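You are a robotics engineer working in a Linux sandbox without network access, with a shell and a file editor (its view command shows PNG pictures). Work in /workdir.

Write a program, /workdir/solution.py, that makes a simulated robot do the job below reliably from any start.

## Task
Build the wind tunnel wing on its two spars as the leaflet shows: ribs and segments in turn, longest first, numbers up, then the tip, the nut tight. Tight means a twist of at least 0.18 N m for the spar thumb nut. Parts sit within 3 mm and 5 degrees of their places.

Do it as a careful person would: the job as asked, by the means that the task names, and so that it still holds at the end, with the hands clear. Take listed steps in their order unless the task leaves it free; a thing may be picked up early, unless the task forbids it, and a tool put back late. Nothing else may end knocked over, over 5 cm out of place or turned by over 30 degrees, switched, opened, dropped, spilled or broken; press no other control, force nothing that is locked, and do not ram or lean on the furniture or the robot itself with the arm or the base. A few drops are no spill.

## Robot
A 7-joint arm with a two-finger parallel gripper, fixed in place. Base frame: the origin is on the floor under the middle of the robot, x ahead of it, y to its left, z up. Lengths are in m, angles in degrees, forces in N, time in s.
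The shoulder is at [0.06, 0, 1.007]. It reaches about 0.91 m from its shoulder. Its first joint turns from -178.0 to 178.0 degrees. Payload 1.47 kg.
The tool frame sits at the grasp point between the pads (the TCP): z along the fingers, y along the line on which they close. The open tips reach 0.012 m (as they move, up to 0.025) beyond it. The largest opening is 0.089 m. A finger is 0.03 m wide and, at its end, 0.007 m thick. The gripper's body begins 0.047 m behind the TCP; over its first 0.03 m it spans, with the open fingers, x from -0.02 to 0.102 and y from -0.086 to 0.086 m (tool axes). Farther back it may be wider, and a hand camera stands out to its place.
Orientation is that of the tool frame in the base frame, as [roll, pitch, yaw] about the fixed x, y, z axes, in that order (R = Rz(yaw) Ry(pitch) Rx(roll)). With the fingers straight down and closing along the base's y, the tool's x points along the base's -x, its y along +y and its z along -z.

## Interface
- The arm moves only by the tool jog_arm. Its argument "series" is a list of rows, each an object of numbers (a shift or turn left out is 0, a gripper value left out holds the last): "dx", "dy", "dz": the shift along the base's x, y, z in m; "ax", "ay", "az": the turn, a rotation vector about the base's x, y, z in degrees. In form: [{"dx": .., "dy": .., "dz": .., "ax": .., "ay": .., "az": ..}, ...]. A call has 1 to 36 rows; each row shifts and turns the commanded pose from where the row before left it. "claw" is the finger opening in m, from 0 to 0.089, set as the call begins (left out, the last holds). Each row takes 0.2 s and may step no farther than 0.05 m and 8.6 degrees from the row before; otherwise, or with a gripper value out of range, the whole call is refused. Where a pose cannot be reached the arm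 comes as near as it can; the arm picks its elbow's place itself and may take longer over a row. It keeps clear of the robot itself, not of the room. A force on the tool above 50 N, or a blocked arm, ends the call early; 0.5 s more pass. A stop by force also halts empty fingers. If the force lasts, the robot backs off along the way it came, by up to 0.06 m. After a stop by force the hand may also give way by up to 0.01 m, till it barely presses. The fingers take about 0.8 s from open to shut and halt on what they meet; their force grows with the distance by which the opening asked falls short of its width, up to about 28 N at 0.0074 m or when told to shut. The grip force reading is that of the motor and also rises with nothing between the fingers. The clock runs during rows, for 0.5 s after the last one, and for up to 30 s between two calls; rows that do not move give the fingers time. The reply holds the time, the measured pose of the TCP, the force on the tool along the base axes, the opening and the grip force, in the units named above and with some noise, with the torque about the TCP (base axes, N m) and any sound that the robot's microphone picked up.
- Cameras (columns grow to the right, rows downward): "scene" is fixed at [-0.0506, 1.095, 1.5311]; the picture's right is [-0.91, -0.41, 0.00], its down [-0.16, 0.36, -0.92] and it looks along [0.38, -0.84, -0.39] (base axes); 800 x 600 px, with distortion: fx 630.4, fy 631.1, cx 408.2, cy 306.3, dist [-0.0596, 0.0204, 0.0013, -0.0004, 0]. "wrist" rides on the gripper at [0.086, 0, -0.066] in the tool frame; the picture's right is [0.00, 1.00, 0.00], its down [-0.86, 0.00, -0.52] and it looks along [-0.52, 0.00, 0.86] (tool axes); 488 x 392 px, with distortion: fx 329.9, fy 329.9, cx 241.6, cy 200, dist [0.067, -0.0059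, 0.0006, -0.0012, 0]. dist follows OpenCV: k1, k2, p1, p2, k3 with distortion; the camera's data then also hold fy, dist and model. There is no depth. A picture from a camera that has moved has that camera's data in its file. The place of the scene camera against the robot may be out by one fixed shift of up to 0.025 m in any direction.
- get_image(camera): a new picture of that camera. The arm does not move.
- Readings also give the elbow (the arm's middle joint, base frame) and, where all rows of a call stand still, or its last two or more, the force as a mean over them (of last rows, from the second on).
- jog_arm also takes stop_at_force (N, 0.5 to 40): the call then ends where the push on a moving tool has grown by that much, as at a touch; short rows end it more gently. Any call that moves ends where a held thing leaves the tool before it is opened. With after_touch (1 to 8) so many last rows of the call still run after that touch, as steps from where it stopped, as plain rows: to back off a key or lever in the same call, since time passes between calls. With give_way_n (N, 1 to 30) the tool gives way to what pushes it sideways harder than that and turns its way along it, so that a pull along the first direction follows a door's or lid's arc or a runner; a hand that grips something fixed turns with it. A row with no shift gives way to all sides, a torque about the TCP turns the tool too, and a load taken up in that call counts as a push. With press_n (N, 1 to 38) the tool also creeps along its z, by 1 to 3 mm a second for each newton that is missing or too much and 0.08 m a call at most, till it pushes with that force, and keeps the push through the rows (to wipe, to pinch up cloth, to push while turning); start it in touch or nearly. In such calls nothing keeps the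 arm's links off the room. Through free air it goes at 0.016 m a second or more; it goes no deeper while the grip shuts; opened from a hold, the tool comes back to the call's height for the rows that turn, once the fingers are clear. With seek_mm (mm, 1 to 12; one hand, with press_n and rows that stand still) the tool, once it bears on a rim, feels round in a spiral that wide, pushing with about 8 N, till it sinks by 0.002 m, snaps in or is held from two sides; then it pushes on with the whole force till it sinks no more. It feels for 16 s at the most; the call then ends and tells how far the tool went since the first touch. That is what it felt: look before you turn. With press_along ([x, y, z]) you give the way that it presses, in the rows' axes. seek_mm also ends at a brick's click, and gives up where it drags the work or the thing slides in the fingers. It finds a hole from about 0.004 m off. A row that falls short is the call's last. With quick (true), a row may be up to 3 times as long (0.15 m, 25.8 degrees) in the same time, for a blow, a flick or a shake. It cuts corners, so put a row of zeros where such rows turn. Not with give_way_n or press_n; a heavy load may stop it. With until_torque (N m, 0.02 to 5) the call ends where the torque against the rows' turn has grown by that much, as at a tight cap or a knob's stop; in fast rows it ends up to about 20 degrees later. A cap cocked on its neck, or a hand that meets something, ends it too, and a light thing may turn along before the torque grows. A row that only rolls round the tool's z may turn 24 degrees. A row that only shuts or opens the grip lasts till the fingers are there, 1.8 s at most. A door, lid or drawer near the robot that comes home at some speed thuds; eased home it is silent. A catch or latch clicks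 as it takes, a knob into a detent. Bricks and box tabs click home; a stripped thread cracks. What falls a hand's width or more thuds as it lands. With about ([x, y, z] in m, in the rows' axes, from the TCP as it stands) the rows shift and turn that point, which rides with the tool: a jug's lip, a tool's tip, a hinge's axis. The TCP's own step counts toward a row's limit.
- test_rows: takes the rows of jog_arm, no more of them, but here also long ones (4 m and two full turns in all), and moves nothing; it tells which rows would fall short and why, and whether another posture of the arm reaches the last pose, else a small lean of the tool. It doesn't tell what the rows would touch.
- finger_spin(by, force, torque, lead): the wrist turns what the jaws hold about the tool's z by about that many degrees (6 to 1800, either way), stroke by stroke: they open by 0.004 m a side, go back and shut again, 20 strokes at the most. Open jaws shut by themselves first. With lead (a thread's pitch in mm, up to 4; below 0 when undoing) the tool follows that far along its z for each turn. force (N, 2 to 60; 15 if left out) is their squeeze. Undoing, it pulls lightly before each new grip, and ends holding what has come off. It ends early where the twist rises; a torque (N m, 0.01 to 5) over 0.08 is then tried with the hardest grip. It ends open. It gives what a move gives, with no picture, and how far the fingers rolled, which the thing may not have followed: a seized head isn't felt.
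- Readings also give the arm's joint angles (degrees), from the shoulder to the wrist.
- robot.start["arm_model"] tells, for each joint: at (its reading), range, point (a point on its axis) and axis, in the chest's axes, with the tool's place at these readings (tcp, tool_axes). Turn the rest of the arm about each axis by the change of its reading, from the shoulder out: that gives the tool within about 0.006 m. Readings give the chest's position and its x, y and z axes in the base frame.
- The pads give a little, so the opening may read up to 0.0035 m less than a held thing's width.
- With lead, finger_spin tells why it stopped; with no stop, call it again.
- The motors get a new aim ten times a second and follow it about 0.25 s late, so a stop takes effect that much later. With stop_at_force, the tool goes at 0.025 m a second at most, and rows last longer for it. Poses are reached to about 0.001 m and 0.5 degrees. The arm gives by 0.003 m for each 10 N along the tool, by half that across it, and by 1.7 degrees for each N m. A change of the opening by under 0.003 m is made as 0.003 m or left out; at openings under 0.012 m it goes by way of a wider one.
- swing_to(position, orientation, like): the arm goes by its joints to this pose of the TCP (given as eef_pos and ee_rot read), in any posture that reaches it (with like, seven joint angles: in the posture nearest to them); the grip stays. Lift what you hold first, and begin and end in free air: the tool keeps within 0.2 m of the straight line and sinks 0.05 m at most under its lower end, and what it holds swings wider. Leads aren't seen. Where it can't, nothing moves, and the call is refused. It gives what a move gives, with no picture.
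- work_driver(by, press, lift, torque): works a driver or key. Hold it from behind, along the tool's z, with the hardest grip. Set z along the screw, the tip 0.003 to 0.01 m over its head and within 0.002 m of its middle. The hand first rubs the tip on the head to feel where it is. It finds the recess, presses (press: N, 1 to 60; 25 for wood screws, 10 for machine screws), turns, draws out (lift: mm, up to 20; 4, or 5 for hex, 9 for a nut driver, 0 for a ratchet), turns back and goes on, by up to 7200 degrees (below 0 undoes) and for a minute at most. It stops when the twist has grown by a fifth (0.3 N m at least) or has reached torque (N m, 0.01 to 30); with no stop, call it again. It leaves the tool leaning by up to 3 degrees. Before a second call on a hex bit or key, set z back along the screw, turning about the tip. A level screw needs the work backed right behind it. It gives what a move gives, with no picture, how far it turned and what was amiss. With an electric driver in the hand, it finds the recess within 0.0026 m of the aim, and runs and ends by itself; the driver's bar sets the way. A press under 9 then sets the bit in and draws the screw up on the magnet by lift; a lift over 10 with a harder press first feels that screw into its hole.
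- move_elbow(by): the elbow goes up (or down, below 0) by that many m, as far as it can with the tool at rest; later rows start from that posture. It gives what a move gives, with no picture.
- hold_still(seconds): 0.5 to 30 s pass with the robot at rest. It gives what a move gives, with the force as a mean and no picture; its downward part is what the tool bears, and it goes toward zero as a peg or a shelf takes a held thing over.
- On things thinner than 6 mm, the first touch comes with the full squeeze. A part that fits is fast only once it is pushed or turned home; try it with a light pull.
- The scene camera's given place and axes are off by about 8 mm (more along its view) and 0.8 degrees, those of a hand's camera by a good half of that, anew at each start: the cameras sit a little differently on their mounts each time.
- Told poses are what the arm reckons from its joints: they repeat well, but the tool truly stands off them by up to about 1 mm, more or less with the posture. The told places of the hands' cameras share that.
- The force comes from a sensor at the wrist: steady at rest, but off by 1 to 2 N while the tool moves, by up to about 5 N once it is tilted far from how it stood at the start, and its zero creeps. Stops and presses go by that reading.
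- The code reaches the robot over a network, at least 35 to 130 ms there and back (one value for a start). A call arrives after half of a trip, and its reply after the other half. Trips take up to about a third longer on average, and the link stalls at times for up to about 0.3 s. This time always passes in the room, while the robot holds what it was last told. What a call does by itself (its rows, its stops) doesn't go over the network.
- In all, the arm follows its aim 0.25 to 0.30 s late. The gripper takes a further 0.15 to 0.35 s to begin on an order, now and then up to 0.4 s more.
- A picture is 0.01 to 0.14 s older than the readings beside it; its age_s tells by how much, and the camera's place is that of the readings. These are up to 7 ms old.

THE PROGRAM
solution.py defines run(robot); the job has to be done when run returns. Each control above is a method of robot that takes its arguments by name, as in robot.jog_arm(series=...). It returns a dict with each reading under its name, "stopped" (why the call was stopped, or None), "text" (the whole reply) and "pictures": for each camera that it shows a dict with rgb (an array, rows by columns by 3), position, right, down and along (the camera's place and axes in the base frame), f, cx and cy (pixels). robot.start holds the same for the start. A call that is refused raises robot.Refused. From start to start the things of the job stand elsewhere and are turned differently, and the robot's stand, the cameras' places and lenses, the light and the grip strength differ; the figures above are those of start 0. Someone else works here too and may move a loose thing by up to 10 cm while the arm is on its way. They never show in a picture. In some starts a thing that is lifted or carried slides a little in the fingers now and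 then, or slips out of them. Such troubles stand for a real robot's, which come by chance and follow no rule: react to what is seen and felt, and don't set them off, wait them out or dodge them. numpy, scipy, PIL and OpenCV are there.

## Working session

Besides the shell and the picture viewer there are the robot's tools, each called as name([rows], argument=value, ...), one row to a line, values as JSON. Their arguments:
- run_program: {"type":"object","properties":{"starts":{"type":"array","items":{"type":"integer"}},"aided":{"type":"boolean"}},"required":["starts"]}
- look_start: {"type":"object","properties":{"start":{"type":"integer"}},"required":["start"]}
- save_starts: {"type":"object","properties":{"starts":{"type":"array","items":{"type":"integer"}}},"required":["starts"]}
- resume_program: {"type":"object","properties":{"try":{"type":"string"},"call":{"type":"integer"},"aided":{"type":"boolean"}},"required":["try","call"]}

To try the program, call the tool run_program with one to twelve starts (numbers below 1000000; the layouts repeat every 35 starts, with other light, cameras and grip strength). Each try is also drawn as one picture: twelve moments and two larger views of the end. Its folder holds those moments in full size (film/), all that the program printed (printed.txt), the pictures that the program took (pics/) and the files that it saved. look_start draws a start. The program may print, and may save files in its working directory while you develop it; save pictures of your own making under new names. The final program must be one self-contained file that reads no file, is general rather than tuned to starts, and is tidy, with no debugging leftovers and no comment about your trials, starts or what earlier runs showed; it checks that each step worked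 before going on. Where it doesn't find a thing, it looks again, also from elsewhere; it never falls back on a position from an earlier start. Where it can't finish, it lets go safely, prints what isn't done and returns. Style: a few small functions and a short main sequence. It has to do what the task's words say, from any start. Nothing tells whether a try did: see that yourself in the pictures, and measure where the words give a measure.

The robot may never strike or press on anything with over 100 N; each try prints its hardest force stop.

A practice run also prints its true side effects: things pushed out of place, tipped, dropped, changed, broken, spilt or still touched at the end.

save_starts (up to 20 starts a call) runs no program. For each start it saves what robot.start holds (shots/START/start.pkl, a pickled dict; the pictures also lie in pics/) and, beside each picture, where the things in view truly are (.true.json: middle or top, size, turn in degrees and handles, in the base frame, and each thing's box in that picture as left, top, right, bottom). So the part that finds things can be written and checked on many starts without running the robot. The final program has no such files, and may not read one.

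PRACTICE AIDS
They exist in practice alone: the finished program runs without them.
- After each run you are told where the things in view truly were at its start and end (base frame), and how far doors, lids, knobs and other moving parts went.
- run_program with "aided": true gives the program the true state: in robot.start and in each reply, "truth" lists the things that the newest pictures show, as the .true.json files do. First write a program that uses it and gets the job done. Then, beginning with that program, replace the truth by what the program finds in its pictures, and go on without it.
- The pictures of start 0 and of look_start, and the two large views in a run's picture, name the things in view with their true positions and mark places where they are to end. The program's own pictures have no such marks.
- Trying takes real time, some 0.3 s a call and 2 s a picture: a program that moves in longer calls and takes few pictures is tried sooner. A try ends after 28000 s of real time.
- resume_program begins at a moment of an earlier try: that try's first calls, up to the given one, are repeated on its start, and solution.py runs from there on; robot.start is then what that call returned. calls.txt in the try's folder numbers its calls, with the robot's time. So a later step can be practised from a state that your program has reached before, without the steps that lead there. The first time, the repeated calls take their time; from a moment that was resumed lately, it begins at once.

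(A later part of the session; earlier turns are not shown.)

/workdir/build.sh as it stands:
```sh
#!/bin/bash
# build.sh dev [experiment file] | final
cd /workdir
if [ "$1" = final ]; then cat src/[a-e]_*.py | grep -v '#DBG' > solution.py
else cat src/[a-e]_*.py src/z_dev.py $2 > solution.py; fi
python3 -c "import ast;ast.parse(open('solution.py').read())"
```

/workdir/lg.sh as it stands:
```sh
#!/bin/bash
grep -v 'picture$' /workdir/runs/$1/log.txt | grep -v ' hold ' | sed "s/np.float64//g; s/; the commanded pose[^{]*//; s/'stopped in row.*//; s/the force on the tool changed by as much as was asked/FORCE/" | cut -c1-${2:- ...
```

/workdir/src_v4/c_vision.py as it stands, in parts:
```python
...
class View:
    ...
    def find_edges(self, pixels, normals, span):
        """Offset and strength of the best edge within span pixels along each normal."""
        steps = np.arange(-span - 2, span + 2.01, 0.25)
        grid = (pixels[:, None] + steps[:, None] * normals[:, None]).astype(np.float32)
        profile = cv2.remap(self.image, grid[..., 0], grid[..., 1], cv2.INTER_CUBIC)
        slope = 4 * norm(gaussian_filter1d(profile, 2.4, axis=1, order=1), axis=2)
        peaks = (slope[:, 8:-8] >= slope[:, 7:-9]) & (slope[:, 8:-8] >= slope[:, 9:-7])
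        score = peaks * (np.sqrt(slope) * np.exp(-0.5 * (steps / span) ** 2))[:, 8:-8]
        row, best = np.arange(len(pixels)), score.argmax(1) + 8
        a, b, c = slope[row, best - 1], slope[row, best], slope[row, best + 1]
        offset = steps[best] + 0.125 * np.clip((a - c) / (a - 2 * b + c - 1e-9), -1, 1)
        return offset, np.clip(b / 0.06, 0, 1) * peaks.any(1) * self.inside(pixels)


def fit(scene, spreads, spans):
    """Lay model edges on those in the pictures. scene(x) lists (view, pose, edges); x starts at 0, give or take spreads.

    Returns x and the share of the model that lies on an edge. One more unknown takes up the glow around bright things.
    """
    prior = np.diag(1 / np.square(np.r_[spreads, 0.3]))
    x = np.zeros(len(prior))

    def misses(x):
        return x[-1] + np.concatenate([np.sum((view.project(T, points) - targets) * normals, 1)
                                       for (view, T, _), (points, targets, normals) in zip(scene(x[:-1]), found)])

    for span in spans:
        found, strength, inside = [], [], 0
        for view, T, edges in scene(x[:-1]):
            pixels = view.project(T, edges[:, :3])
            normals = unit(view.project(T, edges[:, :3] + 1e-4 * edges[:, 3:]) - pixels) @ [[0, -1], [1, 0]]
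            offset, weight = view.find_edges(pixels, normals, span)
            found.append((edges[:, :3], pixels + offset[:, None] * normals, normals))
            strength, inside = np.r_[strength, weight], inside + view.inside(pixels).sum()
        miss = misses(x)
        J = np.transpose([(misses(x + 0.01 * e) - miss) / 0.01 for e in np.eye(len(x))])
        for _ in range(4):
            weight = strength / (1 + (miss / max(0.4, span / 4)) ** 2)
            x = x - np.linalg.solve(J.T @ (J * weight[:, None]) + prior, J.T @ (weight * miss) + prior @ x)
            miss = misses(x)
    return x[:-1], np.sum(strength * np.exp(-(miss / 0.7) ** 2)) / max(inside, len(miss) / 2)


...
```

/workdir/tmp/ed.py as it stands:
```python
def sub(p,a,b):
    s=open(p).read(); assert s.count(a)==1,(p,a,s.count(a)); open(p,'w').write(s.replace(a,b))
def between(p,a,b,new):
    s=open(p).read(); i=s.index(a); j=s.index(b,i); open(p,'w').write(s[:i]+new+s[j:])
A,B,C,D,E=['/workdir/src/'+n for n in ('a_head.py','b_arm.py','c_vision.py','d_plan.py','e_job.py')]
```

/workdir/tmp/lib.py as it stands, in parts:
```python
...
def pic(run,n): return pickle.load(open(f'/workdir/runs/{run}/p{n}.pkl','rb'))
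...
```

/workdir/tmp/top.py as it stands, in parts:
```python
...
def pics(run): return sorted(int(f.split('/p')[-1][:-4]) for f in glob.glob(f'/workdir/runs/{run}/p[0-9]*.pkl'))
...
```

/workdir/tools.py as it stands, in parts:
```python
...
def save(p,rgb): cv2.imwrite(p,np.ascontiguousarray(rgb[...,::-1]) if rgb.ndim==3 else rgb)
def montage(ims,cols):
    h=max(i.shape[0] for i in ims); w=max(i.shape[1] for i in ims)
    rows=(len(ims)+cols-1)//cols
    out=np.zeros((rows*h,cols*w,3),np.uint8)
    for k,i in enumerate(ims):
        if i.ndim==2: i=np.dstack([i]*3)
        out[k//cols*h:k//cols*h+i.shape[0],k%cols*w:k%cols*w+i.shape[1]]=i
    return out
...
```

```bash
cd /workdir/tmp && timeout 500 python3 evalfind.py 029_ > /tmp/ef.txt 2>&1; grep -v '^ *[~^]*$' /tmp/ef.txt | cut -c1-220 | head -40; cat top.py
```

```text
029_start210 21 ['']
029_start211 22 ['']
029_start213 21 ['']
029_start214 27 ['']
029_start215 29 ['tip d1 a-0 t1', '']
029_start218 30 ['']
029_start224 26 ['']
029_start226 23 ['']
multiprocessing.pool.RemoteTraceback: 
"""
Traceback (most recent call last):
  File "/workdir/tmp/evalfind.py", line 31, in one
    S=find_spars(V); out.append("" if S is not None and norm((S-c["spars"])[:2,3])<0.004 else "SPARS")
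  File "<string>", line 553, in find_spars
  File "<string>", line 406, in fit_shape
  File "<string>", line 393, in fit
  File "<string>", line 366, in find_edges
cv2.error: OpenCV(4.12.0) /io/opencv/modules/imgproc/src/imgwarp.cpp:1703: error: (-215:Assertion failed) !_map1.empty() in function 'remap'
"""
The above exception was the direct cause of the following exception:
Traceback (most recent call last):
  File "/workdir/tmp/evalfind.py", line 35, in <module>
    for r in pool.imap(one,[r for r in RUNS if len(sys.argv)<2 or any(a in r for a in sys.argv[1:])]): print(*r,flush=True)
cv2.error: OpenCV(4.12.0) /io/opencv/modules/imgproc/src/imgwarp.cpp:1703: error: (-215:Assertion failed) !_map1.empty() in function 'remap'
from lib import *
def pics(run): return sorted(int(f.split('/p')[-1][:-4]) for f in glob.glob(f'/workdir/runs/{run}/p[0-9]*.pkl'))
def survey_after(run,n):
    return [View(pic(run,k)[0],ck(run)['mount']) for k in [k for k in pics(run) if k>n][:10]]
if __name__=='__main__':
    run,n=sys.argv[1],int(sys.argv[2]); V=survey_after(run,n)
    save('/workdir/tmp/o.png',montage([(V[int(k)].image*255).astype(np.uint8) for k in sys.argv[3:]],2))
```

```bash
cd /workdir && python3 - <<'E'
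import sys; sys.path.insert(0,'tmp')
from ed import *
sub(C, """        \"\"\"Offset and strength of the best edge within span pixels along each normal.\"\"\"
""", """        \"\"\"Offset and strength of the best edge within span pixels along each normal.\"\"\"
        if not len(pixels):
            return np.zeros((2, 0))
""")
sub(C, "/ max(inside, len(miss) / 2)", "/ max(inside, len(miss) / 2, 1)")
E
./build.sh dev; cd tmp && timeout 570 python3 evalfind.py 029_start24 024_ 027_ > /tmp/ef.txt 2>&1; grep -v '^ *[~^]*$' /tmp/ef.txt | cut -c1-220 | head -40
```

```text
024_start105 22 ['']
024_start134 21 ['']
024_start136 22 ['']
027_start154 24 ['']
027_start162 22 ['']
027_start164 22 ['']
027_start169 21 ['']
027_start170 21 ['']
029_start241 29 ['']
029_start243 21 ['']
```

run_program(starts=[251,252,254,255,256,257,258,260])

```text
start 251: the program ran to its end; ended at 1667 s after 982 calls; force stops 0; side effects: none; picture: runs/035_start251/film.png
truly, at the start (base frame, m): first wing rib middle [0.54, 0.281, 0.746], turned 3.0 degrees; first wing segment middle [0.531, -0.133, 0.74], turned 0.0 degrees; second wing rib middle [0.534, 0.399, 0.746], turned 3.0 degrees; second wing segment middle [0.54, -0.387, 0.741], turned -2.0 degrees; third wing rib middle [0.547, 0.104, 0.746], turned 3.0 degrees; third wing segment middle [0.694, -0.211, 0.74], turned -75.0 degrees; fourth wing rib middle [0.542, 0.222, 0.746], turned 3.0 degrees; fourth wing segment middle [0.528, -0.443, 0.74], turned 3.0 degrees; fifth wing rib middle [0.55, 0.046, 0.746], turned 3.0 degrees; fifth wing segment middle [0.497, -0.07, 0.741], turned 14.0 degrees; sixth wing rib middle [0.545, 0.163, 0.746], turned 3.0 degrees; sixth wing segment middle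 [0.523, -0.271, 0.74], turned -6.0 degrees; seventh wing rib middle [0.537, 0.34, 0.746], turned 3.0 degrees; seventh wing segment middle [0.564, -0.211, 0.74], turned -13.0 degrees; wing tip middle [0.558, -0.01, 0.736], turned -2.0 degrees; spar thumb nut middle [0.537, -0.324, 0.737], turned -58.0 degrees
truly, at the end (base frame, m): first wing rib middle [0.702, -0.021, 0.75], turned -88.0 degrees; first wing segment middle [0.7, -0.02, 0.763], turned -91.0 degrees; second wing rib middle [0.701, -0.018, 0.776], turned -91.0 degrees; second wing segment middle [0.7, -0.018, 0.789], turned -91.0 degrees; third wing rib middle [0.701, -0.016, 0.802], turned -89.0 degrees; third wing segment middle [0.701, -0.017, 0.815], turned -90.0 degrees; fourth wing rib middle [0.701, -0.015, 0.828], turned -91.0 degrees; fourth wing segment middle [0.701, -0.015, 0.841], turned -90.0 degrees; fifth wing rib middle [0.702, -0.013, 0.854], turned -90.0 degrees; fifth wing segment middle [0.702, -0.012, 0.867], turned -90.0 degrees; sixth wing rib middle [0.701, -0.01, 0.88], turned -90.0 degrees; sixth wing segment middle [0.701, -0.01, 0.893], turned -90.0 degrees; seventh wing rib middle [0.701, -0.008, 0.906], turned -90.0 degrees; seventh wing segment middle [0.701, -0.008, 0.919], turned -90.0 degrees; wing tip middle [0.701, -0.006, 0.935], turned -90.0 degrees; spar thumb nut middle [0.701, 0.015, 0.948], turned 32.0 degrees
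segment 124: the grip did not hold
segment 115: the grip did not hold
segment 115: the grip did not hold

start 252: the program ran to its end; ended at 1822 s after 1138 calls; force stops 0; side effects: none; picture: runs/035_start252/film.png
truly, at the start (base frame, m): first wing rib middle [0.534, 0.281, 0.746], turned 6.0 degrees; first wing segment middle [0.528, -0.142, 0.74], turned 2.0 degrees; second wing rib middle [0.521, 0.399, 0.746], turned 6.0 degrees; second wing segment middle [0.518, -0.372, 0.741], turned -2.0 degrees; third wing rib middle [0.554, 0.106, 0.746], turned 6.0 degrees; third wing segment middle [0.539, -0.22, 0.74], turned 15.0 degrees; fourth wing rib middle [0.541, 0.223, 0.746], turned 6.0 degrees; fifth wing rib middle [0.56, 0.047, 0.746], turned 6.0 degrees; fifth wing segment middle [0.536, -0.078, 0.741], turned -2.0 degrees; sixth wing rib middle [0.547, 0.164, 0.746], turned 6.0 degrees; sixth wing segment middle [0.543, -0.292, 0.74], turned -5.0 degrees; seventh wing rib middle [0.528, 0.34, 0.746], turned 6.0 degrees; seventh wing segment middle [0.698, -0.316, 0.74], turned 75.0 degrees; wing tip middle [0.532, -0.024, 0.736], turned -1.0 degrees; spar thumb nut middle [0.679, -0.202, 0.737], turned -16.0 degrees; rib board middle [0.541, 0.223, 0.737], turned -84.0 degrees
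truly, at the end (base frame, m): first wing rib middle [0.701, -0.02, 0.75], turned -91.0 degrees; first wing segment middle [0.702, -0.021, 0.763], turned -89.0 degrees; second wing segment middle [0.702, -0.018, 0.789], turned -89.0 degrees; third wing segment middle [0.702, -0.016, 0.815], turned -89.0 degrees; fourth wing segment middle [0.701, -0.014, 0.841], turned -90.0 degrees; fifth wing segment middle [0.701, -0.012, 0.866], turned -90.0 degrees; sixth wing segment middle [0.701, -0.01, 0.892], turned -90.0 degrees; seventh wing segment middle [0.701, -0.009, 0.918], turned -90.0 degrees; wing tip middle [0.536, 0.005, 0.736], turned -3.0 degrees; spar thumb nut middle [0.679, -0.202, 0.737], turned -16.0 degrees; rib board middle [0.545, 0.223, 0.737], turned -83.0 degrees
segment 142: it is no longer where it was
segment 124: the grip did not hold
segment 124: the grip did not hold
segment 124: something is in the way of the fingers
segment 124: something is in the way of the fingers
tip: something is in the way of the fingers
tip: something is in the way of the fingers
tip: something is in the way of the fingers
tip: something is in the way of the fingers
tip: something is in the way of the fingers
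tip: something is in the way of the fingers
tip: something is in the way of the fingers
tip: something is in the way of the fingers
Stopped: tip could not be put on. Not done: tip, nut.

start 254: the program ran to its end; ended at 1430 s after 798 calls; force stops 0; side effects: none; picture: runs/035_start254/film.png
truly, at the start (base frame, m): first wing rib middle [0.477, 0.311, 0.746], turned -7.0 degrees; first wing segment middle [0.495, -0.087, 0.74], turned 2.0 degrees; second wing rib middle [0.491, 0.429, 0.746], turned -7.0 degrees; second wing segment middle [0.649, -0.255, 0.741], turned -7.0 degrees; third wing rib middle [0.455, 0.136, 0.746], turned -7.0 degrees; third wing segment middle [0.476, -0.163, 0.74], turned 176.0 degrees; fourth wing rib middle [0.47, 0.253, 0.746], turned -7.0 degrees; fourth wing segment middle [0.443, -0.39, 0.74], turned 27.0 degrees; fifth wing rib middle [0.448, 0.077, 0.746], turned -7.0 degrees; fifth wing segment middle [0.441, 0.007, 0.741], turned -10.0 degrees; sixth wing rib middle [0.463, 0.194, 0.746], turned -7.0 degrees; sixth wing segment middle [0.45, -0.299, 0.74], turned 165.0 degrees; seventh wing rib middle [0.484, 0.37, 0.746], turned -7.0 degrees; seventh wing segment middle [0.672, -0.099, 0.74], turned -26.0 degrees; wing tip middle [0.655, 0.221, 0.736], turned -79.0 degrees; spar thumb nut middle [0.701, -0.374, 0.737], turned 99.0 degrees
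truly, at the end (base frame, m): first wing rib middle [0.651, 0.03, 0.75], turned -91.0 degrees; first wing segment middle [0.651, 0.03, 0.763], turned -91.0 degrees; second wing rib middle [0.651, 0.032, 0.776], turned -91.0 degrees; second wing segment middle [0.651, 0.032, 0.789], turned -91.0 degrees; third wing rib middle [0.651, 0.033, 0.802], turned -90.0 degrees; third wing segment middle [0.651, 0.033, 0.815], turned -90.0 degrees; fourth wing rib middle [0.651, 0.035, 0.828], turned -90.0 degrees; fourth wing segment middle [0.651, 0.035, 0.841], turned -90.0 degrees; fifth wing rib middle [0.65, 0.037, 0.854], turned -91.0 degrees; fifth wing segment middle [0.651, 0.038, 0.867], turned -91.0 degrees; sixth wing rib middle [0.651, 0.04, 0.88], turned -88.0 degrees; sixth wing segment middle [0.65, 0.04, 0.893], turned -91.0 degrees; seventh wing rib middle [0.651, 0.042, 0.906], turned -91.0 degrees; seventh wing segment middle [0.651, 0.042, 0.919], turned -91.0 degrees; wing tip middle [0.651, 0.044, 0.935], turned -90.0 degrees; spar thumb nut middle [0.651, 0.065, 0.948], turned -171.0 degrees

start 255: the program ran to its end; ended at 2030 s after 1208 calls; force stops 0; side effects: none; picture: runs/035_start255/film.png
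truly, at the start (base frame, m): first wing rib middle [0.568, 0.232, 0.746], turned -6.0 degrees; first wing segment middle [0.596, -0.228, 0.74], turned -2.0 degrees; second wing rib middle [0.58, 0.349, 0.746], turned -6.0 degrees; second wing segment middle [0.565, -0.484, 0.741], turned 7.0 degrees; third wing rib middle [0.551, 0.056, 0.746], turned -6.0 degrees; third wing segment middle [0.613, -0.288, 0.74], turned 0.0 degrees; fourth wing rib middle [0.562, 0.173, 0.746], turned -6.0 degrees; fourth wing segment middle [0.748, -0.394, 0.74], turned -71.0 degrees; fifth wing rib middle [0.545, -0.003, 0.746], turned -6.0 degrees; fifth wing segment middle [0.561, -0.151, 0.741], turned 5.0 degrees; sixth wing rib middle [0.557, 0.115, 0.746], turned -6.0 degrees; sixth wing segment middle [0.627, -0.402, 0.74], turned -6.0 degrees; seventh wing rib middle [0.574, 0.291, 0.746], turned -6.0 degrees; seventh wing segment middle [0.74, -0.243, 0.74], turned -78.0 degrees; wing tip middle [0.546, -0.062, 0.736], turned -5.0 degrees; spar thumb nut middle [0.529, -0.358, 0.737], turned -82.0 degrees
truly, at the end (base frame, m): first wing rib middle [0.752, -0.071, 0.75], turned -88.0 degrees; first wing segment middle [0.751, -0.07, 0.763], turned -91.0 degrees; second wing rib middle [0.751, -0.068, 0.776], turned -90.0 degrees; second wing segment middle [0.751, -0.069, 0.789], turned -90.0 degrees; third wing rib middle [0.751, -0.066, 0.802], turned -90.0 degrees; third wing segment middle [0.751, -0.066, 0.815], turned -90.0 degrees; fourth wing rib middle [0.751, -0.064, 0.828], turned -90.0 degrees; fourth wing segment middle [0.751, -0.064, 0.841], turned -90.0 degrees; fifth wing rib middle [0.751, -0.063, 0.854], turned -90.0 degrees; fifth wing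 segment middle [0.751, -0.062, 0.867], turned -89.0 degrees; sixth wing rib middle [0.752, -0.06, 0.88], turned -89.0 degrees; sixth wing segment middle [0.751, -0.06, 0.893], turned -89.0 degrees; seventh wing rib middle [0.751, -0.058, 0.906], turned -90.0 degrees; seventh wing segment middle [0.751, -0.058, 0.919], turned -90.0 degrees; wing tip middle [0.751, -0.056, 0.935], turned -90.0 degrees; spar thumb nut middle [0.751, -0.035, 0.948], turned 6.0 degrees
segment 160: it was lost or held up on the way
segment 142: it is no longer where it was
segment 142: it was lost or held up on the way
segment 142: it was lost or held up on the way
segment 115: it did not get over the spars
segment 115: the way up is blocked
segment 115: it was lost or held up on the way

start 256: the program ran to its end; ended at 1613 s after 965 calls; force stops 0; side effects: none; picture: runs/035_start256/film.png
truly, at the start (base frame, m): first wing rib middle [0.566, 0.282, 0.746], turned -1.0 degrees; first wing segment middle [0.565, -0.17, 0.74], turned -8.0 degrees; second wing rib middle [0.569, 0.4, 0.746], turned -1.0 degrees; second wing segment middle [0.68, -0.325, 0.741], turned -3.0 degrees; third wing rib middle [0.562, 0.105, 0.746], turned -1.0 degrees; third wing segment middle [0.569, -0.253, 0.74], turned -1.0 degrees; fourth wing rib middle [0.565, 0.223, 0.746], turned -1.0 degrees; fourth wing segment middle [0.554, -0.447, 0.74], turned 4.0 degrees; fifth wing rib middle [0.56, 0.046, 0.746], turned -1.0 degrees; fifth wing segment middle [0.611, -0.096, 0.741], turned 15.0 degrees; sixth wing rib middle [0.563, 0.164, 0.746], turned -1.0 degrees; sixth wing segment middle [0.516, -0.328, 0.74], turned 23.0 degrees; seventh wing rib middle [0.568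, 0.341, 0.746], turned -1.0 degrees; seventh wing segment middle [0.759, -0.189, 0.74], turned -72.0 degrees; wing tip middle [0.542, -0.033, 0.736], turned 6.0 degrees; spar thumb nut middle [0.685, -0.197, 0.737], turned -175.0 degrees
truly, at the end (base frame, m): first wing rib middle [0.751, -0.02, 0.75], turned -89.0 degrees; first wing segment middle [0.751, -0.02, 0.763], turned -89.0 degrees; second wing rib middle [0.751, -0.018, 0.776], turned -89.0 degrees; second wing segment middle [0.751, -0.019, 0.789], turned -88.0 degrees; third wing rib middle [0.752, -0.016, 0.802], turned -90.0 degrees; third wing segment middle [0.751, -0.016, 0.815], turned -90.0 degrees; fourth wing rib middle [0.751, -0.014, 0.828], turned -90.0 degrees; fourth wing segment middle [0.75, -0.015, 0.841], turned -91.0 degrees; fifth wing rib middle [0.751, -0.013, 0.854], turned -91.0 degrees; fifth wing segment middle [0.751, -0.012, 0.867], turned -90.0 degrees; sixth wing rib middle [0.751, -0.01, 0.88], turned -90.0 degrees; sixth wing segment middle [0.751, -0.01, 0.893], turned -90.0 degrees; seventh wing rib middle [0.751, -0.008, 0.906], turned -91.0 degrees; seventh wing segment middle [0.751, -0.008, 0.919], turned -90.0 degrees; wing tip middle [0.751, -0.006, 0.935], turned -90.0 degrees; spar thumb nut middle [0.751, 0.015, 0.948], turned -103.0 degrees
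rib 151: it does not go onto the spars
segment 133: the grip did not hold
segment 124: it was lost or held up on the way

start 257: the program ran to its end; ended at 1468 s after 814 calls; force stops 0; side effects: none; picture: runs/035_start257/film.png
truly, at the start (base frame, m): first wing rib middle [0.438, 0.282, 0.746], turned -3.0 degrees; first wing segment middle [0.476, -0.136, 0.74], turned 108.0 degrees; second wing rib middle [0.444, 0.4, 0.746], turned -3.0 degrees; second wing segment middle [0.428, -0.374, 0.741], turned 2.0 degrees; third wing rib middle [0.429, 0.106, 0.746], turned -3.0 degrees; third wing segment middle [0.431, -0.258, 0.74], turned -3.0 degrees; fourth wing rib middle [0.435, 0.223, 0.746], turned -3.0 degrees; fourth wing segment middle [0.438, -0.435, 0.74], turned -3.0 degrees; fifth wing rib middle [0.426, 0.047, 0.746], turned -3.0 degrees; fifth wing segment middle [0.62, 0.18, 0.74], turned 86.0 degrees; sixth wing rib middle [0.432, 0.164, 0.746], turned -3.0 degrees; sixth wing segment middle [0.421, -0.32, 0.74], turned -3.0 degrees; seventh wing rib middle [0.441, 0.341, 0.746], turned -3.0 degrees; seventh wing segment middle [0.575, -0.162, 0.74], turned 102.0 degrees; wing tip middle [0.447, -0.02, 0.736], turned 5.0 degrees; spar thumb nut middle [0.583, -0.274, 0.737], turned -15.0 degrees
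truly, at the end (base frame, m): first wing rib middle [0.601, -0.02, 0.75], turned -90.0 degrees; first wing segment middle [0.601, -0.02, 0.763], turned -90.0 degrees; second wing rib middle [0.601, -0.018, 0.776], turned -90.0 degrees; second wing segment middle [0.601, -0.019, 0.789], turned -91.0 degrees; third wing rib middle [0.601, -0.016, 0.802], turned -90.0 degrees; third wing segment middle [0.601, -0.016, 0.815], turned -90.0 degrees; fourth wing rib middle [0.601, -0.014, 0.828], turned -90.0 degrees; fourth wing segment middle [0.601, -0.015, 0.841], turned -90.0 degrees; fifth wing rib middle [0.601, -0.012, 0.854], turned -90.0 degrees; fifth wing segment middle [0.601, -0.012, 0.867], turned -90.0 degrees; sixth wing rib middle [0.601, -0.01, 0.88], turned -90.0 degrees; sixth wing segment middle [0.601, -0.01, 0.893], turned -90.0 degrees; seventh wing rib middle [0.601, -0.008, 0.906], turned -90.0 degrees; seventh wing segment middle [0.601, -0.008, 0.919], turned -90.0 degrees; wing tip middle [0.601, -0.006, 0.935], turned -90.0 degrees; spar thumb nut middle [0.601, 0.015, 0.948], turned 121.0 degrees
segment 151: it was lost or held up on the way

start 258: the program ran to its end; ended at 1531 s after 892 calls; force stops 0; side effects: none; picture: runs/035_start258/film.png
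truly, at the start (base frame, m): first wing rib middle [0.586, 0.279, 0.746], turned 0.0 degrees; first wing segment middle [0.627, -0.133, 0.74], turned 1.0 degrees; second wing rib middle [0.585, 0.397, 0.746], turned 0.0 degrees; second wing segment middle [0.581, -0.369, 0.741], turned 0.0 degrees; third wing rib middle [0.587, 0.102, 0.746], turned 0.0 degrees; third wing segment middle [0.688, -0.222, 0.74], turned 6.0 degrees; fourth wing rib middle [0.586, 0.22, 0.746], turned 0.0 degrees; fourth wing segment middle [0.623, -0.449, 0.74], turned 18.0 degrees; fifth wing rib middle [0.587, 0.043, 0.746], turned 0.0 degrees; fifth wing segment middle [0.54, -0.022, 0.741], turned -6.0 degrees; sixth wing rib middle [0.586, 0.161, 0.746], turned 0.0 degrees; sixth wing segment middle [0.54, -0.289, 0.74], turned -18.0 degrees; seventh wing rib middle [0.586, 0.338, 0.746], turned 0.0 degrees; seventh wing segment middle [0.716, -0.327, 0.74], turned -107.0 degrees; wing tip middle [0.492, 0.182, 0.736], turned 90.0 degrees; spar thumb nut middle [0.512, -0.162, 0.737], turned 133.0 degrees
truly, at the end (base frame, m): first wing rib middle [0.751, -0.02, 0.75], turned -91.0 degrees; first wing segment middle [0.751, -0.02, 0.763], turned -90.0 degrees; second wing rib middle [0.751, -0.018, 0.776], turned -91.0 degrees; second wing segment middle [0.752, -0.018, 0.789], turned -89.0 degrees; third wing rib middle [0.751, -0.016, 0.802], turned -89.0 degrees; third wing segment middle [0.751, -0.016, 0.815], turned -89.0 degrees; fourth wing rib middle [0.751, -0.014, 0.828], turned -89.0 degrees; fourth wing segment middle [0.751, -0.014, 0.841], turned -91.0 degrees; fifth wing rib middle [0.751, -0.012, 0.854], turned -91.0 degrees; fifth wing segment middle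 [0.751, -0.012, 0.867], turned -89.0 degrees; sixth wing rib middle [0.751, -0.01, 0.879], turned -89.0 degrees; sixth wing segment middle [0.751, -0.011, 0.892], turned -90.0 degrees; seventh wing rib middle [0.751, -0.008, 0.905], turned -90.0 degrees; seventh wing segment middle [0.751, -0.009, 0.918], turned -91.0 degrees; spar thumb nut middle [0.512, -0.162, 0.737], turned 133.0 degrees; rib board middle [0.586, 0.22, 0.737], turned -90.0 degrees
segment 124: it does not go onto the spars
segment 124: it does not go onto the spars
segment 124: it did not get over the spars
tip: it did not get over the spars
tip: it is not to be seen
tip: it is no longer where it was
tip: it is not to be seen
tip: it is not to be seen
tip: it is not to be seen
tip: it is not to be seen
tip: it is no longer where it was
Stopped: tip could not be put on. Not done: tip, nut.

start 260: the program ran to its end; ended at 1336 s after 777 calls; force stops 0; side effects: none; picture: runs/035_start260/film.png
truly, at the start (base frame, m): first wing rib middle [0.509, 0.238, 0.746], turned 3.0 degrees; first wing segment middle [0.547, -0.243, 0.74], turned 179.0 degrees; second wing rib middle [0.503, 0.355, 0.746], turned 3.0 degrees; second wing segment middle [0.557, -0.421, 0.741], turned 0.0 degrees; third wing rib middle [0.519, 0.061, 0.746], turned 3.0 degrees; third wing segment middle [0.528, -0.295, 0.74], turned 1.0 degrees; fourth wing rib middle [0.513, 0.179, 0.746], turned 3.0 degrees; fourth wing segment middle [0.517, -0.489, 0.74], turned -12.0 degrees; fifth wing rib middle [0.522, 0.002, 0.746], turned 3.0 degrees; fifth wing segment middle [0.504, -0.135, 0.74], turned -159.0 degrees; sixth wing rib middle [0.516, 0.12, 0.746], turned 3.0 degrees;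 sixth wing segment middle [0.492, -0.361, 0.74], turned 3.0 degrees; seventh wing rib middle [0.506, 0.296, 0.746], turned 3.0 degrees; seventh wing segment middle [0.639, -0.364, 0.74], turned -8.0 degrees; wing tip middle [0.699, 0.066, 0.736], turned 157.0 degrees; spar thumb nut middle [0.717, -0.232, 0.737], turned -130.0 degrees
truly, at the end (base frame, m): first wing rib middle [0.702, -0.071, 0.75], turned -90.0 degrees; first wing segment middle [0.701, -0.07, 0.763], turned -90.0 degrees; second wing rib middle [0.701, -0.069, 0.776], turned -90.0 degrees; second wing segment middle [0.701, -0.068, 0.789], turned -90.0 degrees; third wing rib middle [0.701, -0.066, 0.802], turned -90.0 degrees; third wing segment middle [0.701, -0.067, 0.815], turned -90.0 degrees; fourth wing rib middle [0.701, -0.065, 0.828], turned -90.0 degrees; fourth wing segment middle [0.701, -0.064, 0.841], turned -90.0 degrees; fifth wing rib middle [0.701, -0.062, 0.854], turned -90.0 degrees; fifth wing segment middle [0.701, -0.062, 0.867], turned -91.0 degrees; sixth wing rib middle [0.701, -0.061, 0.88], turned -89.0 degrees; sixth wing segment middle [0.701, -0.061, 0.893], turned -90.0 degrees; seventh wing rib middle [0.701, -0.058, 0.906], turned -90.0 degrees; seventh wing segment middle [0.701, -0.058, 0.919], turned -90.0 degrees; wing tip middle [0.701, -0.055, 0.935], turned -90.0 degrees; spar thumb nut middle [0.701, -0.035, 0.948], turned -17.0 degrees
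```

```bash
cd /workdir && ./ev.sh 035_start252 'seg 142|seg 124|^tip' | cut -c1-420; echo; ./ev.sh 035_start258 'seg 124|^tip' | cut -c1-900
```

```text
seg 142 139|s0.91|s0.1|segment 142: it is no longer where it was <survey>
seg 142 154|s0.9|s0.83|held [-1.4 0.3 -2.1] [0 0.2 -0.1] 0.97|B940.0|r890 867 0.24|seated -10.4 0.38 0.68 0.0|ck281
seg 124 -7|s0.9|s0.76 !395:5: held thing left tool; commanded pose is n|segment 124: the grip did not hold <survey>|segment 124 0.93 [43];|RIGHT [0.5099 -0.0236 0.7393] 0.73 33.14 [-28 4 0] [0.7214 0.2611 0.7655] [0.27 -0.21 -0.94] -27
seg 124 [9 -2 0] 7|s0.93|askew [43.1 -6.5 -0.9]|s0.93|askew [43 -6.5 -0.9]|segment 124: the grip did not hold <survey>
seg 124 [28 -7 1] 4|s0.85|askew [29.2 -0.3 -0.4]|s0.84|askew [29.2 -0.2 -0.5]|segment 124: something is in the way of the fingers <survey>
seg 124 [28 -2 -0] 6|s0.87|askew [30.7 -3.1 -0.4]|s0.84|askew [30.7 -3 -0.5]|segment 124: something is in the way of the fingers <survey>|segment 124 0.88 [93];|RIGHT [0.5168 -0.0079 0.744] -0.06 22.47 [-62 9 0] [0.7191 0.2706 0.7656] [0.36 -0.6 -0.72] -9
seg 124 [18 -3 0] 5|s0.85|askew [92.3 -11.8 -2.3]|s0.91|askew [91.6 -11.3 -2.6] <survey>|segment 124 0.89 [93];|RIGHT [0.7066 0.2396 0.7449] -0.06 22.46 [-51 -35 0] [0.714 0.2689 0.7673] [0.53 -0.47 -0.71] -19
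seg 124 [20 1 2] -12|s0.77|askew [75.6 53.9 -2]|s0.92|askew [74.8 54.5 -2.7] <survey>
seg 124 -12|s0.92|s0.75|high road|held [1.2 -0.1 1.4] [0.4 -0.1 0] 0.88|B955.0|r894 884 0.28|seated 2.0 0.61 0.89 0.0|ck695
tip 5|s0.85|s0.68|tip: something is in the way of the fingers <survey>
tip 5|s0.86|s0.68|tip: something is in the way of the fingers <survey>
tip 5|s0.86|s0.72|tip: something is in the way of the fingers <survey>
tip 5|s0.84|s0.74|tip: something is in the way of the fingers <survey>
tip 5|s0.87|s0.68|tip: something is in the way of the fingers <survey>
tip 5|s0.86|s0.71|tip: something is in the way of the fingers <survey>
tip 4|s0.85|s0.7|tip: something is in the way of the fingers <survey>
tip 4|s0.85|s0.73|tip: something is in the way of the fingers|Stopped: tip could not be put on Not done: tip, nut.

seg 124 4|s0.9|s0.77|held [-2.7 -0.1 -2.2] [-0.3 -4 0.4] 0.61|B954.9|B954.4|B954.4|B954.4|y[-0.1 -0.5]|B954.6|segment 124: it does not go onto the spars
seg 124 4|s0.94|s0.79|held [-2.6 -0.2 -0.3] [-0.3 -3.7 1.1] 0.61|B954.4|B954.2|y[-0.1 -0.5]|B954.5|B954.2|B954.2|segment 124: it does not go onto the spars
seg 124 4|s0.89|s0.79|held [-2.3 -0.2 0.4] [-0.6 -4.6 1] 0.58 !431:5: held thing left tool; commanded pose is n|segment 124: it did not get over the spars <survey>
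seg 124 -89|s0.94|s0.89|held [-0.6 0.2 0.2] [0.2 0.4 -0.1] 0.93|B939.3|r891 878 0.35|seated -1.2 0.6 0.71 0.0|ck496
tip 111|s0.94|s0.88|held [0.1 0.2 1] [-0.1 0.2 0] 0.89 !641:6: held thing left tool; commanded pose is n|tip: it did not get over the spars !642: thud <survey>|tip: it is not to be seen <survey>|tip 0.65 [51];|RIGHT [0.6294 0.0479 0.7335] 0.63 22.41 [0 -34 0] [0.6258 -0.3014 0.7641] [0.26 0.25 -0.93] -20
tip [-12 16 -2] 88|s0.22|tip: it is no longer where it was <survey>|tip: it is not to be seen <survey>|tip: it is not to be seen <survey>|tip: it is not to be seen <survey>|tip: it is not to be seen <survey>|tip 0.66 [47];|RIGHT [0.631 0.3487 0.7297] 0.68 22.98 [-1 -31 0] [0.6263 -0.3018 0.7638] [0.29 0.25 -0.93] 31
tip [9 10 1] 115|s0.27|tip: it is no longer where it was|Stopped: tip could not be put on Not done: tip, nut.
```

View /workdir/runs/035_start252/film.png

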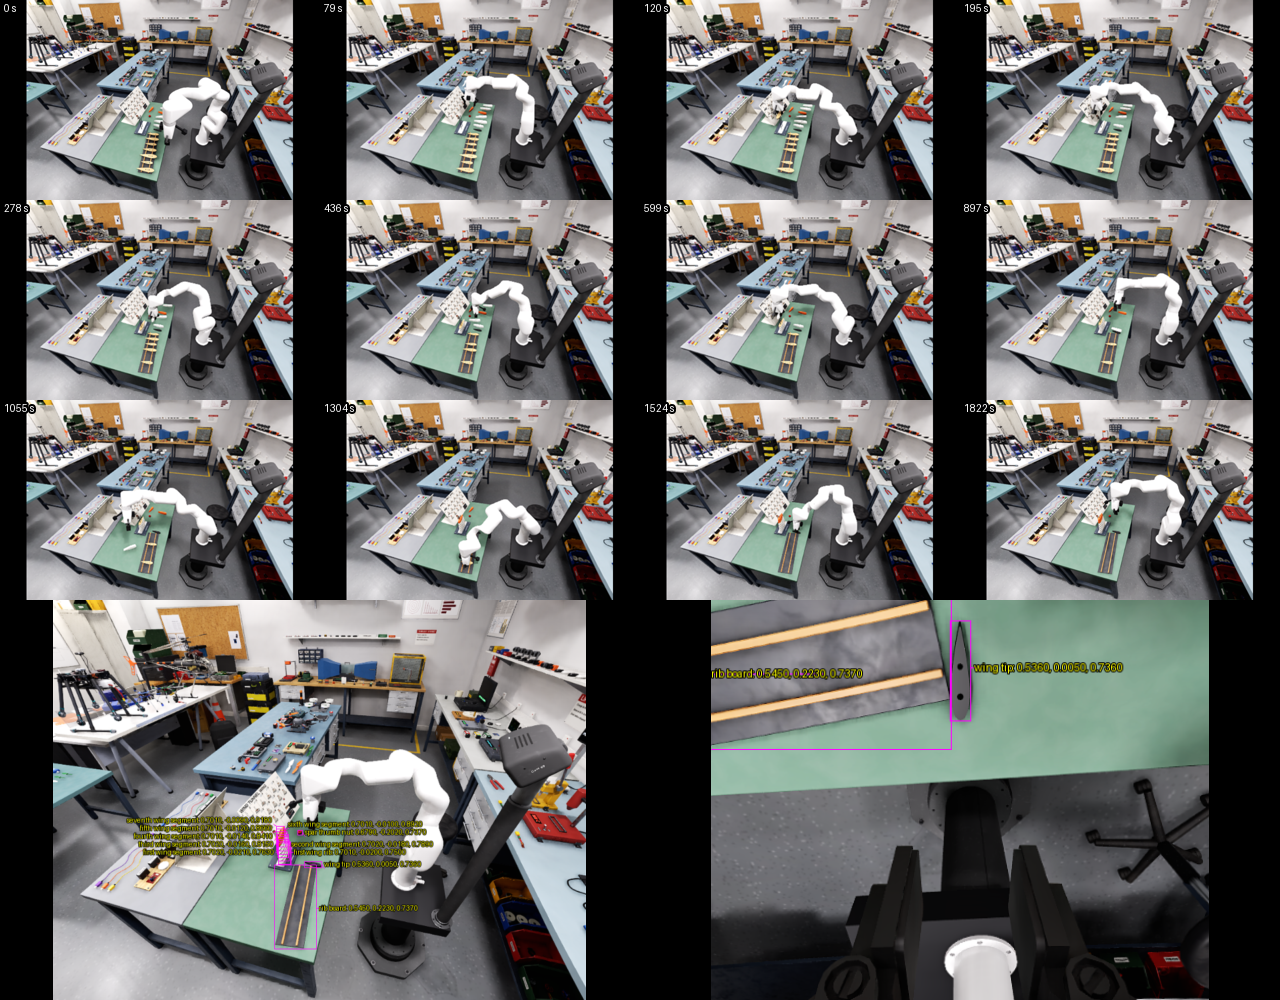

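View /workdir/runs/035_start258/film.png

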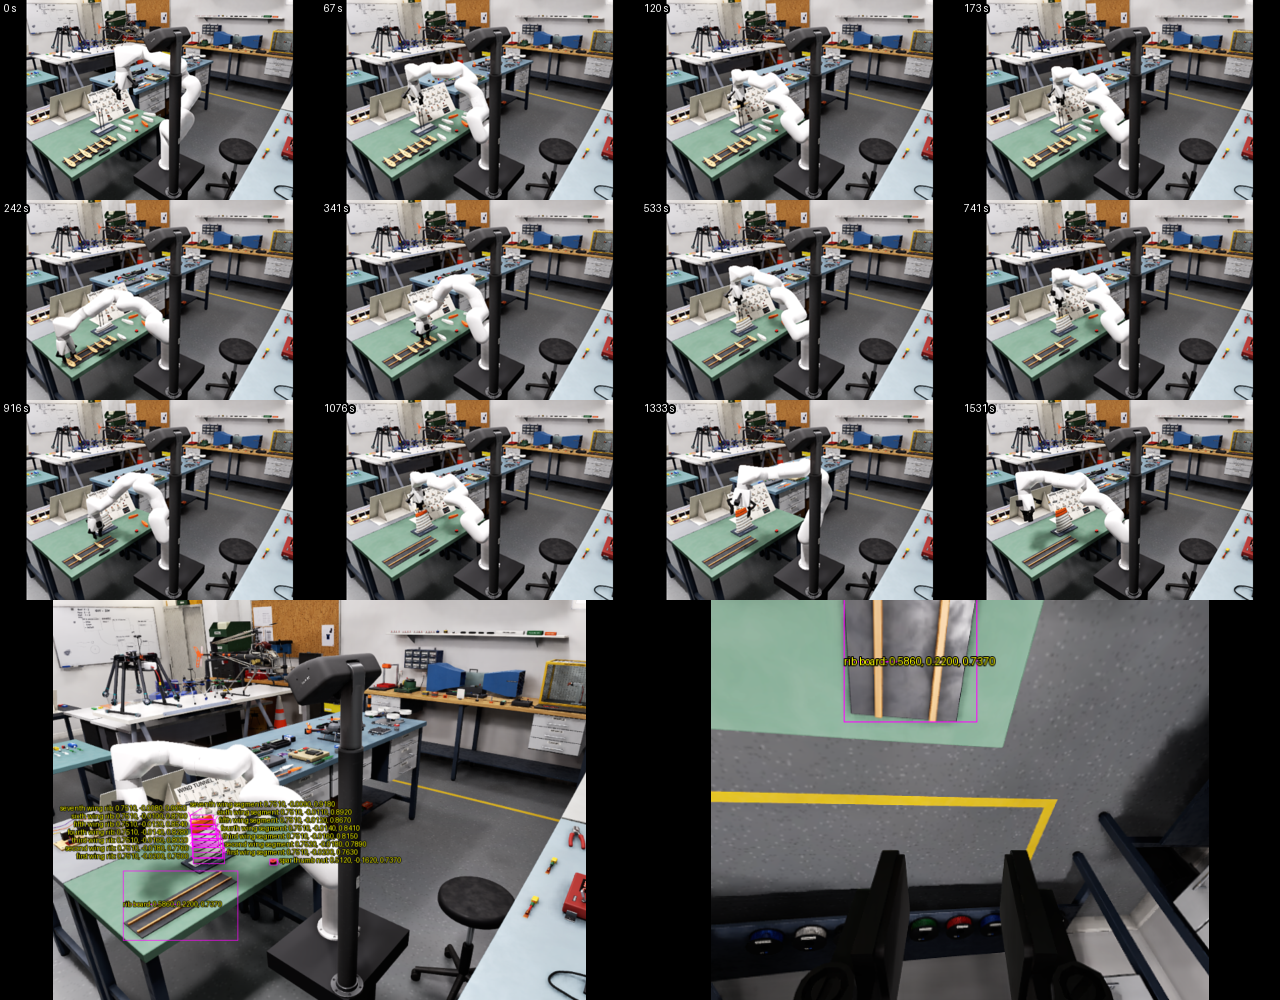

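```bash
cd /workdir && ./lg.sh 035_start258 230 | awk '$1>=424 && $1<=434 || $1>=634 && $1<=646'; for r in runs/035*; do echo $r; ./ev.sh $(basename $r) 'left tool|did not hold|lost' | sed 's/; commanded pose is n//g' | cut -c1-260; done; cat tmp/lib.py
```

```text
  424 jog_ 8 t 792.7 [0.5175, -0.0212, 0.7563] F [0.2, 0.1, 0.9] T [-0.01, 0.03, 0.0] op 36.0 0.0 q [-3, 20, 0, 131, 0, 29, 4]  
  425 jog_ 3 t 794.5 [0.5175, -0.0212, 0.7563] F [0.2, 0.0, 0.9] T [-0.01, 0.01, 0.0] op 27.2 27.6 q [-3, 20, 0, 131, 0, 29, 4]  
  427 jog_ 5 t 797.2 [0.5177, -0.0211, 0.8371] F [0.5, 0.0, 0.7] T [0.0, 0.07, 0.0] op 27.2 28.2 q [-3, 9, 0, 130, 0, 42, 4]  
  428 jog_ 19 t 801.6 [0.5858, -0.0867, 1.0031] F [0.5, -0.1, 0.2] T [0.02, 0.07, 0.01] op 27.2 28.0 q [3, 11, -13, 98, 2, 72, 79]  
  431 jog_ 9 t 804.5 [0.6549, -0.0484, 1.0022] F [0.4, 0.1, 0.8] T [-0.02, 0.05, 0.01] op 0.0 23.2 q [3, 24, -11, 81, 7, 75, 82] stopped in row 5: the held thing left the tool{'heard': 'thud', 
  432 jog_ 3 t 806.5 [0.6549, -0.0484, 1.0022] F [0.3, 0.1, 0.6] T [-0.02, 0.04, 0.0] op 38.8 0.0 q [3, 24, -11, 81, 7, 75, 82]  
  434 jog_ 2 t 808.6 [0.6549, -0.0487, 1.0499] F [0.6, 0.0, 0.4] T [-0.02, 0.1, 0.0] op 38.8 0.2 q [3, 24, -12, 72, 7, 83, 82]  
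  634 jog_ 8 t 1153.1 [0.492, 0.1667, 0.7565] F [-0.1, 0.0, 0.8] T [0.0, -0.02, 0.0] op 31.2 0.0 q [19, 20, 2, 130, -1, 30, 112]  
  635 jog_ 3 t 1154.9 [0.492, 0.1667, 0.7564] F [0.0, -0.1, 0.7] T [0.01, 0.0, 0.0] op 21.2 27.8 q [19, 20, 2, 130, -1, 30, 112]  
  637 jog_ 5 t 1157.6 [0.5179, 0.1664, 0.8369] F [-0.2, -0.4, 1.0] T [0.07, -0.04, 0.0] op 21.2 27.8 q [19, 14, 1, 123, -1, 44, 110]  
  638 jog_ 31 t 1164.4 [0.6209, -0.0671, 1.003] F [0.1, -0.3, 0.5] T [0.04, 0.0, 0.0] op 21.2 28.2 q [-22, 18, 19, 88, -6, 74, -93]  
  641 jog_ 7 t 1167.2 [0.7151, -0.013, 1.0031] F [0.0, -0.5, 0.8] T [0.06, 0.0, 0.0] op 0.0 20.9 q [-12, 38, 18, 59, -12, 82, -85] stopped in row 6: the held thing left the tool{'heard': 'thud', 
  642 jog_ 3 t 1169.0 [0.715, -0.0128, 1.0031] F [-0.1, -0.1, 0.7] T [0.03, -0.01, 0.01] op 32.8 0.0 q [-12, 38, 18, 59, -12, 82, -85]  {'heard': 'thud'}
  644 jog_ 2 t 1171.1 [0.7156, -0.0124, 1.0491] F [0.3, -0.1, 0.4] T [0.02, 0.04, 0.01] op 32.8 0.1 q [-9, 42, 18, 45, -12, 92, -86]  
  645 jog_ 3 t 1172.9 [0.7154, -0.0129, 1.0495] F [0.1, -0.5, 0.8] T [0.08, 0.03, 0.0] op 88.8 0.1 q [-9, 42, 18, 45, -12, 92, -86]  
runs/035_start251
seg 124 156|s0.95|s0.95 !332:5: held thing left tool|segment 124: the grip did not hold <survey>
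seg 115 155|s0.91|s0.95|segment 115: the grip did not hold <survey>|segment 115 0.78 [179];|RIGHT [0.4541 -0.2427 0.7519] -1.0 25.06 [-28 117 -2] [0.7102 0.2748 0.7954] [0.59 -0.63 -0.5] -106
seg 115 -135|s0.94|s0.96 !534:5: held thing left tool|segment 115: the grip did not hold <survey>
runs/035_start252
seg 124 -7|s0.9|s0.76 !395:5: held thing left tool|segment 124: the grip did not hold <survey>|segment 124 0.93 [43];|RIGHT [0.5099 -0.0236 0.7393] 0.73 33.14 [-28 4 0] [0.7214 0.2611 0.7655] [0.27 -0.21 -0.94] -27
seg 124 [9 -2 0] 7|s0.93|askew [43.1 -6.5 -0.9]|s0.93|askew [43 -6.5 -0.9]|segment 124: the grip did not hold <survey>
runs/035_start254
runs/035_start255
seg 160 158|s0.97|s0.9 !93:4: held thing left tool|segment 160: it was lost or held up on the way <survey>
seg 142 147|s0.97|s0.91 !304:31: held thing left tool; commanded pose is |segment 142: it was lost or held up on the way <survey>
seg 142 -57|s0.95|s0.93 !351:12: held thing left tool; commanded pose is |segment 142: it was lost or held up on the way <survey>
seg 115 150|s0.97|s0.94|held [0.3 0.3 1] [0.1 0.4 -0.7] 0.96 !576:5: held thing left tool|segment 115: it did not get over the spars <survey>|segment 115 0.74 [99];|RIGHT [0.6358 -0.1297 0.7439] -0.16 24.56 [39 53 -0] [0.7383 0.1472 0.7664] [0.54 0.51 -0.67] 5
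seg 115 [-20 -9 -2] 54|s0.95|askew [-70 61.2 -3.4]|s0.95|askew [-69.7 61.5 -3.1] !674:10: held thing left tool; commanded pose is |segment 115: the way up is blocked <survey>|segment 115 0.84 [115];|RIGHT [0.5842 0.2942 0.762] -0.42 29.1 [-71 -28 0] [0.7364 0.
seg 115 [17 6 -0] 9|s0.93|askew [110.9 37.3 2.9]|s0.95|askew [110.3 36.3 3.6] !722:27: held thing left tool; commanded pose is |segment 115: it was lost or held up on the way <survey>|segment 115 0.8 [178];|RIGHT [0.7104 0.3321 0.751] -1.0 23.09 [-40 113 3] [0
runs/035_start256
seg 133 132|s0.94|s0.95 !307:5: held thing left tool|segment 133: the grip did not hold <survey>
seg 124 154|s0.95|s0.94 !414:3: held thing left tool|segment 124: it was lost or held up on the way <survey>
runs/035_start257
seg 151 130|s0.94|s0.87 !155:7: held thing left tool|segment 151: it was lost or held up on the way <survey>
runs/035_start258
seg 124 4|s0.89|s0.79|held [-2.3 -0.2 0.4] [-0.6 -4.6 1] 0.58 !431:5: held thing left tool|segment 124: it did not get over the spars <survey>
tip 111|s0.94|s0.88|held [0.1 0.2 1] [-0.1 0.2 0] 0.89 !641:6: held thing left tool|tip: it did not get over the spars !642: thud <survey>|tip: it is not to be seen <survey>|tip 0.65 [51];|RIGHT [0.6294 0.0479 0.7335] 0.63 22.41 [0 -34 0] [0.6258 -0.3014 0.764
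runs/035_start260
import sys,time,os; sys.path.insert(0,'/workdir');sys.path.insert(0,'/workdir/tmp')
from tools import *
exec(''.join(l for n in ('a_head','b_arm','c_vision','d_plan') for l in open(f'/workdir/src/{n}.py') if '#DBG' not in l or os.environ.get('DBG')))
BY={p.name:p for p in PARTS+[NUT]}
def pic(run,n): return pickle.load(open(f'/workdir/runs/{run}/p{n}.pkl','rb'))
def ck(run,n=None):
    if n is None: n=min(int(f.split('ck')[-1][:-4]) for f in glob.glob(f'/workdir/runs/{run}/ck*.pkl'))
    return pickle.load(open(f'/workdir/runs/{run}/ck{n}.pkl','rb'))[0]
def toolpose(r):
    T=pose(r['eef_pos']); T[:3,:3]=Rotation.from_euler('xyz',r['ee_rot'],degrees=True).as_matrix(); return T
def events(run,key):
    n=None;out=[]
    for l in open(f'/workdir/runs/{run}/log.txt'):
        if l.endswith('picture\n'): n=int(l.split()[0])
        if l.startswith(key+' '):
            w=l.split(); out.append((n,BY[w[1] if w[1] in BY else w[1]+' '+w[2]]))
    return out
def draw(view,T,edges,s=1,col=(255,0,255),im=None):
    if im is None: im=cv2.resize((view.image*255).astype(np.uint8),None,fx=s,fy=s,interpolation=cv2.INTER_CUBIC)
    for p in view.project(T,edges[:,:3]):
        x,y=np.int32(np.round((p+0.5)*s-0.5))
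        if 0<=x<im.shape[1] and 0<=y<im.shape[0]: im[y,x]=col
    return im
```

```bash
cd /workdir && for r in runs/0{12,23,24,27,29,35}*; do ./ev.sh $(basename $r) 'left tool|did not hold|not in the hand' | awk -v r=$(basename $r) '{printf "%s%s ", $1, ($1=="tip"||$1=="nut")?"":$2} END{print " <- " r}'; done; cd tmp && python3 - <<'E'
from top import *
run='035_start258'
ks=[k for k in pics(run) if k>645][:10]
save('/workdir/tmp/o.png',montage([pic(run,k)[0]['rgb'] for k in [ks[i] for i in (1,2,3,6,7,8)]],3))
E
```

```text
 <- 012_start0
 <- 012_start16
 <- 012_start2
 <- 012_start24
 <- 012_start26
 <- 012_start31
seg151 nut  <- 023_start0
 <- 023_start16
 <- 023_start29
seg115 nut  <- 023_start31
seg151 seg151 seg124  <- 024_start105
seg124 seg115  <- 024_start134
seg106  <- 024_start136
 <- 027_start141
 <- 027_start154
tip nut  <- 027_start162
rib133 seg133 seg133 rib106  <- 027_start164
 <- 027_start169
 <- 027_start170
 <- 029_start210
 <- 029_start211
 <- 029_start213
rib106  <- 029_start214
seg115  <- 029_start215
seg115  <- 029_start218
 <- 029_start224
 <- 029_start226
 <- 029_start241
 <- 029_start243
seg124 seg115 seg115  <- 035_start251
seg124 seg124  <- 035_start252
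 <- 035_start254
seg160 seg142 seg142 seg115 seg115 seg115  <- 035_start255
seg133 seg124  <- 035_start256
seg151  <- 035_start257
seg124 tip  <- 035_start258
 <- 035_start260Traceback (most recent call last):
  File "<stdin>", line 3, in <module>
FileNotFoundError: [Errno 2] No such file or directory: '/workdir/runs/012_start0/log.txt'
Traceback (most recent call last):
  File "<stdin>", line 3, in <module>
FileNotFoundError: [Errno 2] No such file or directory: '/workdir/runs/012_start16/log.txt'
Traceback (most recent call last):
  File "<stdin>", line 3, in <module>
FileNotFoundError: [Errno 2] No such file or directory: '/workdir/runs/012_start2/log.txt'
Traceback (most recent call last):
  File "<stdin>", line 3, in <module>
FileNotFoundError: [Errno 2] No such file or directory: '/workdir/runs/012_start24/log.txt'
Traceback (most recent call last):
  File "<stdin>", line 3, in <module>
FileNotFoundError: [Errno 2] No such file or directory: '/workdir/runs/012_start26/log.txt'
Traceback (most recent call last):
  File "<stdin>", line 3, in <module>
FileNotFoundError: [Errno 2] No such file or directory: '/workdir/runs/012_start31/log.txt'
```

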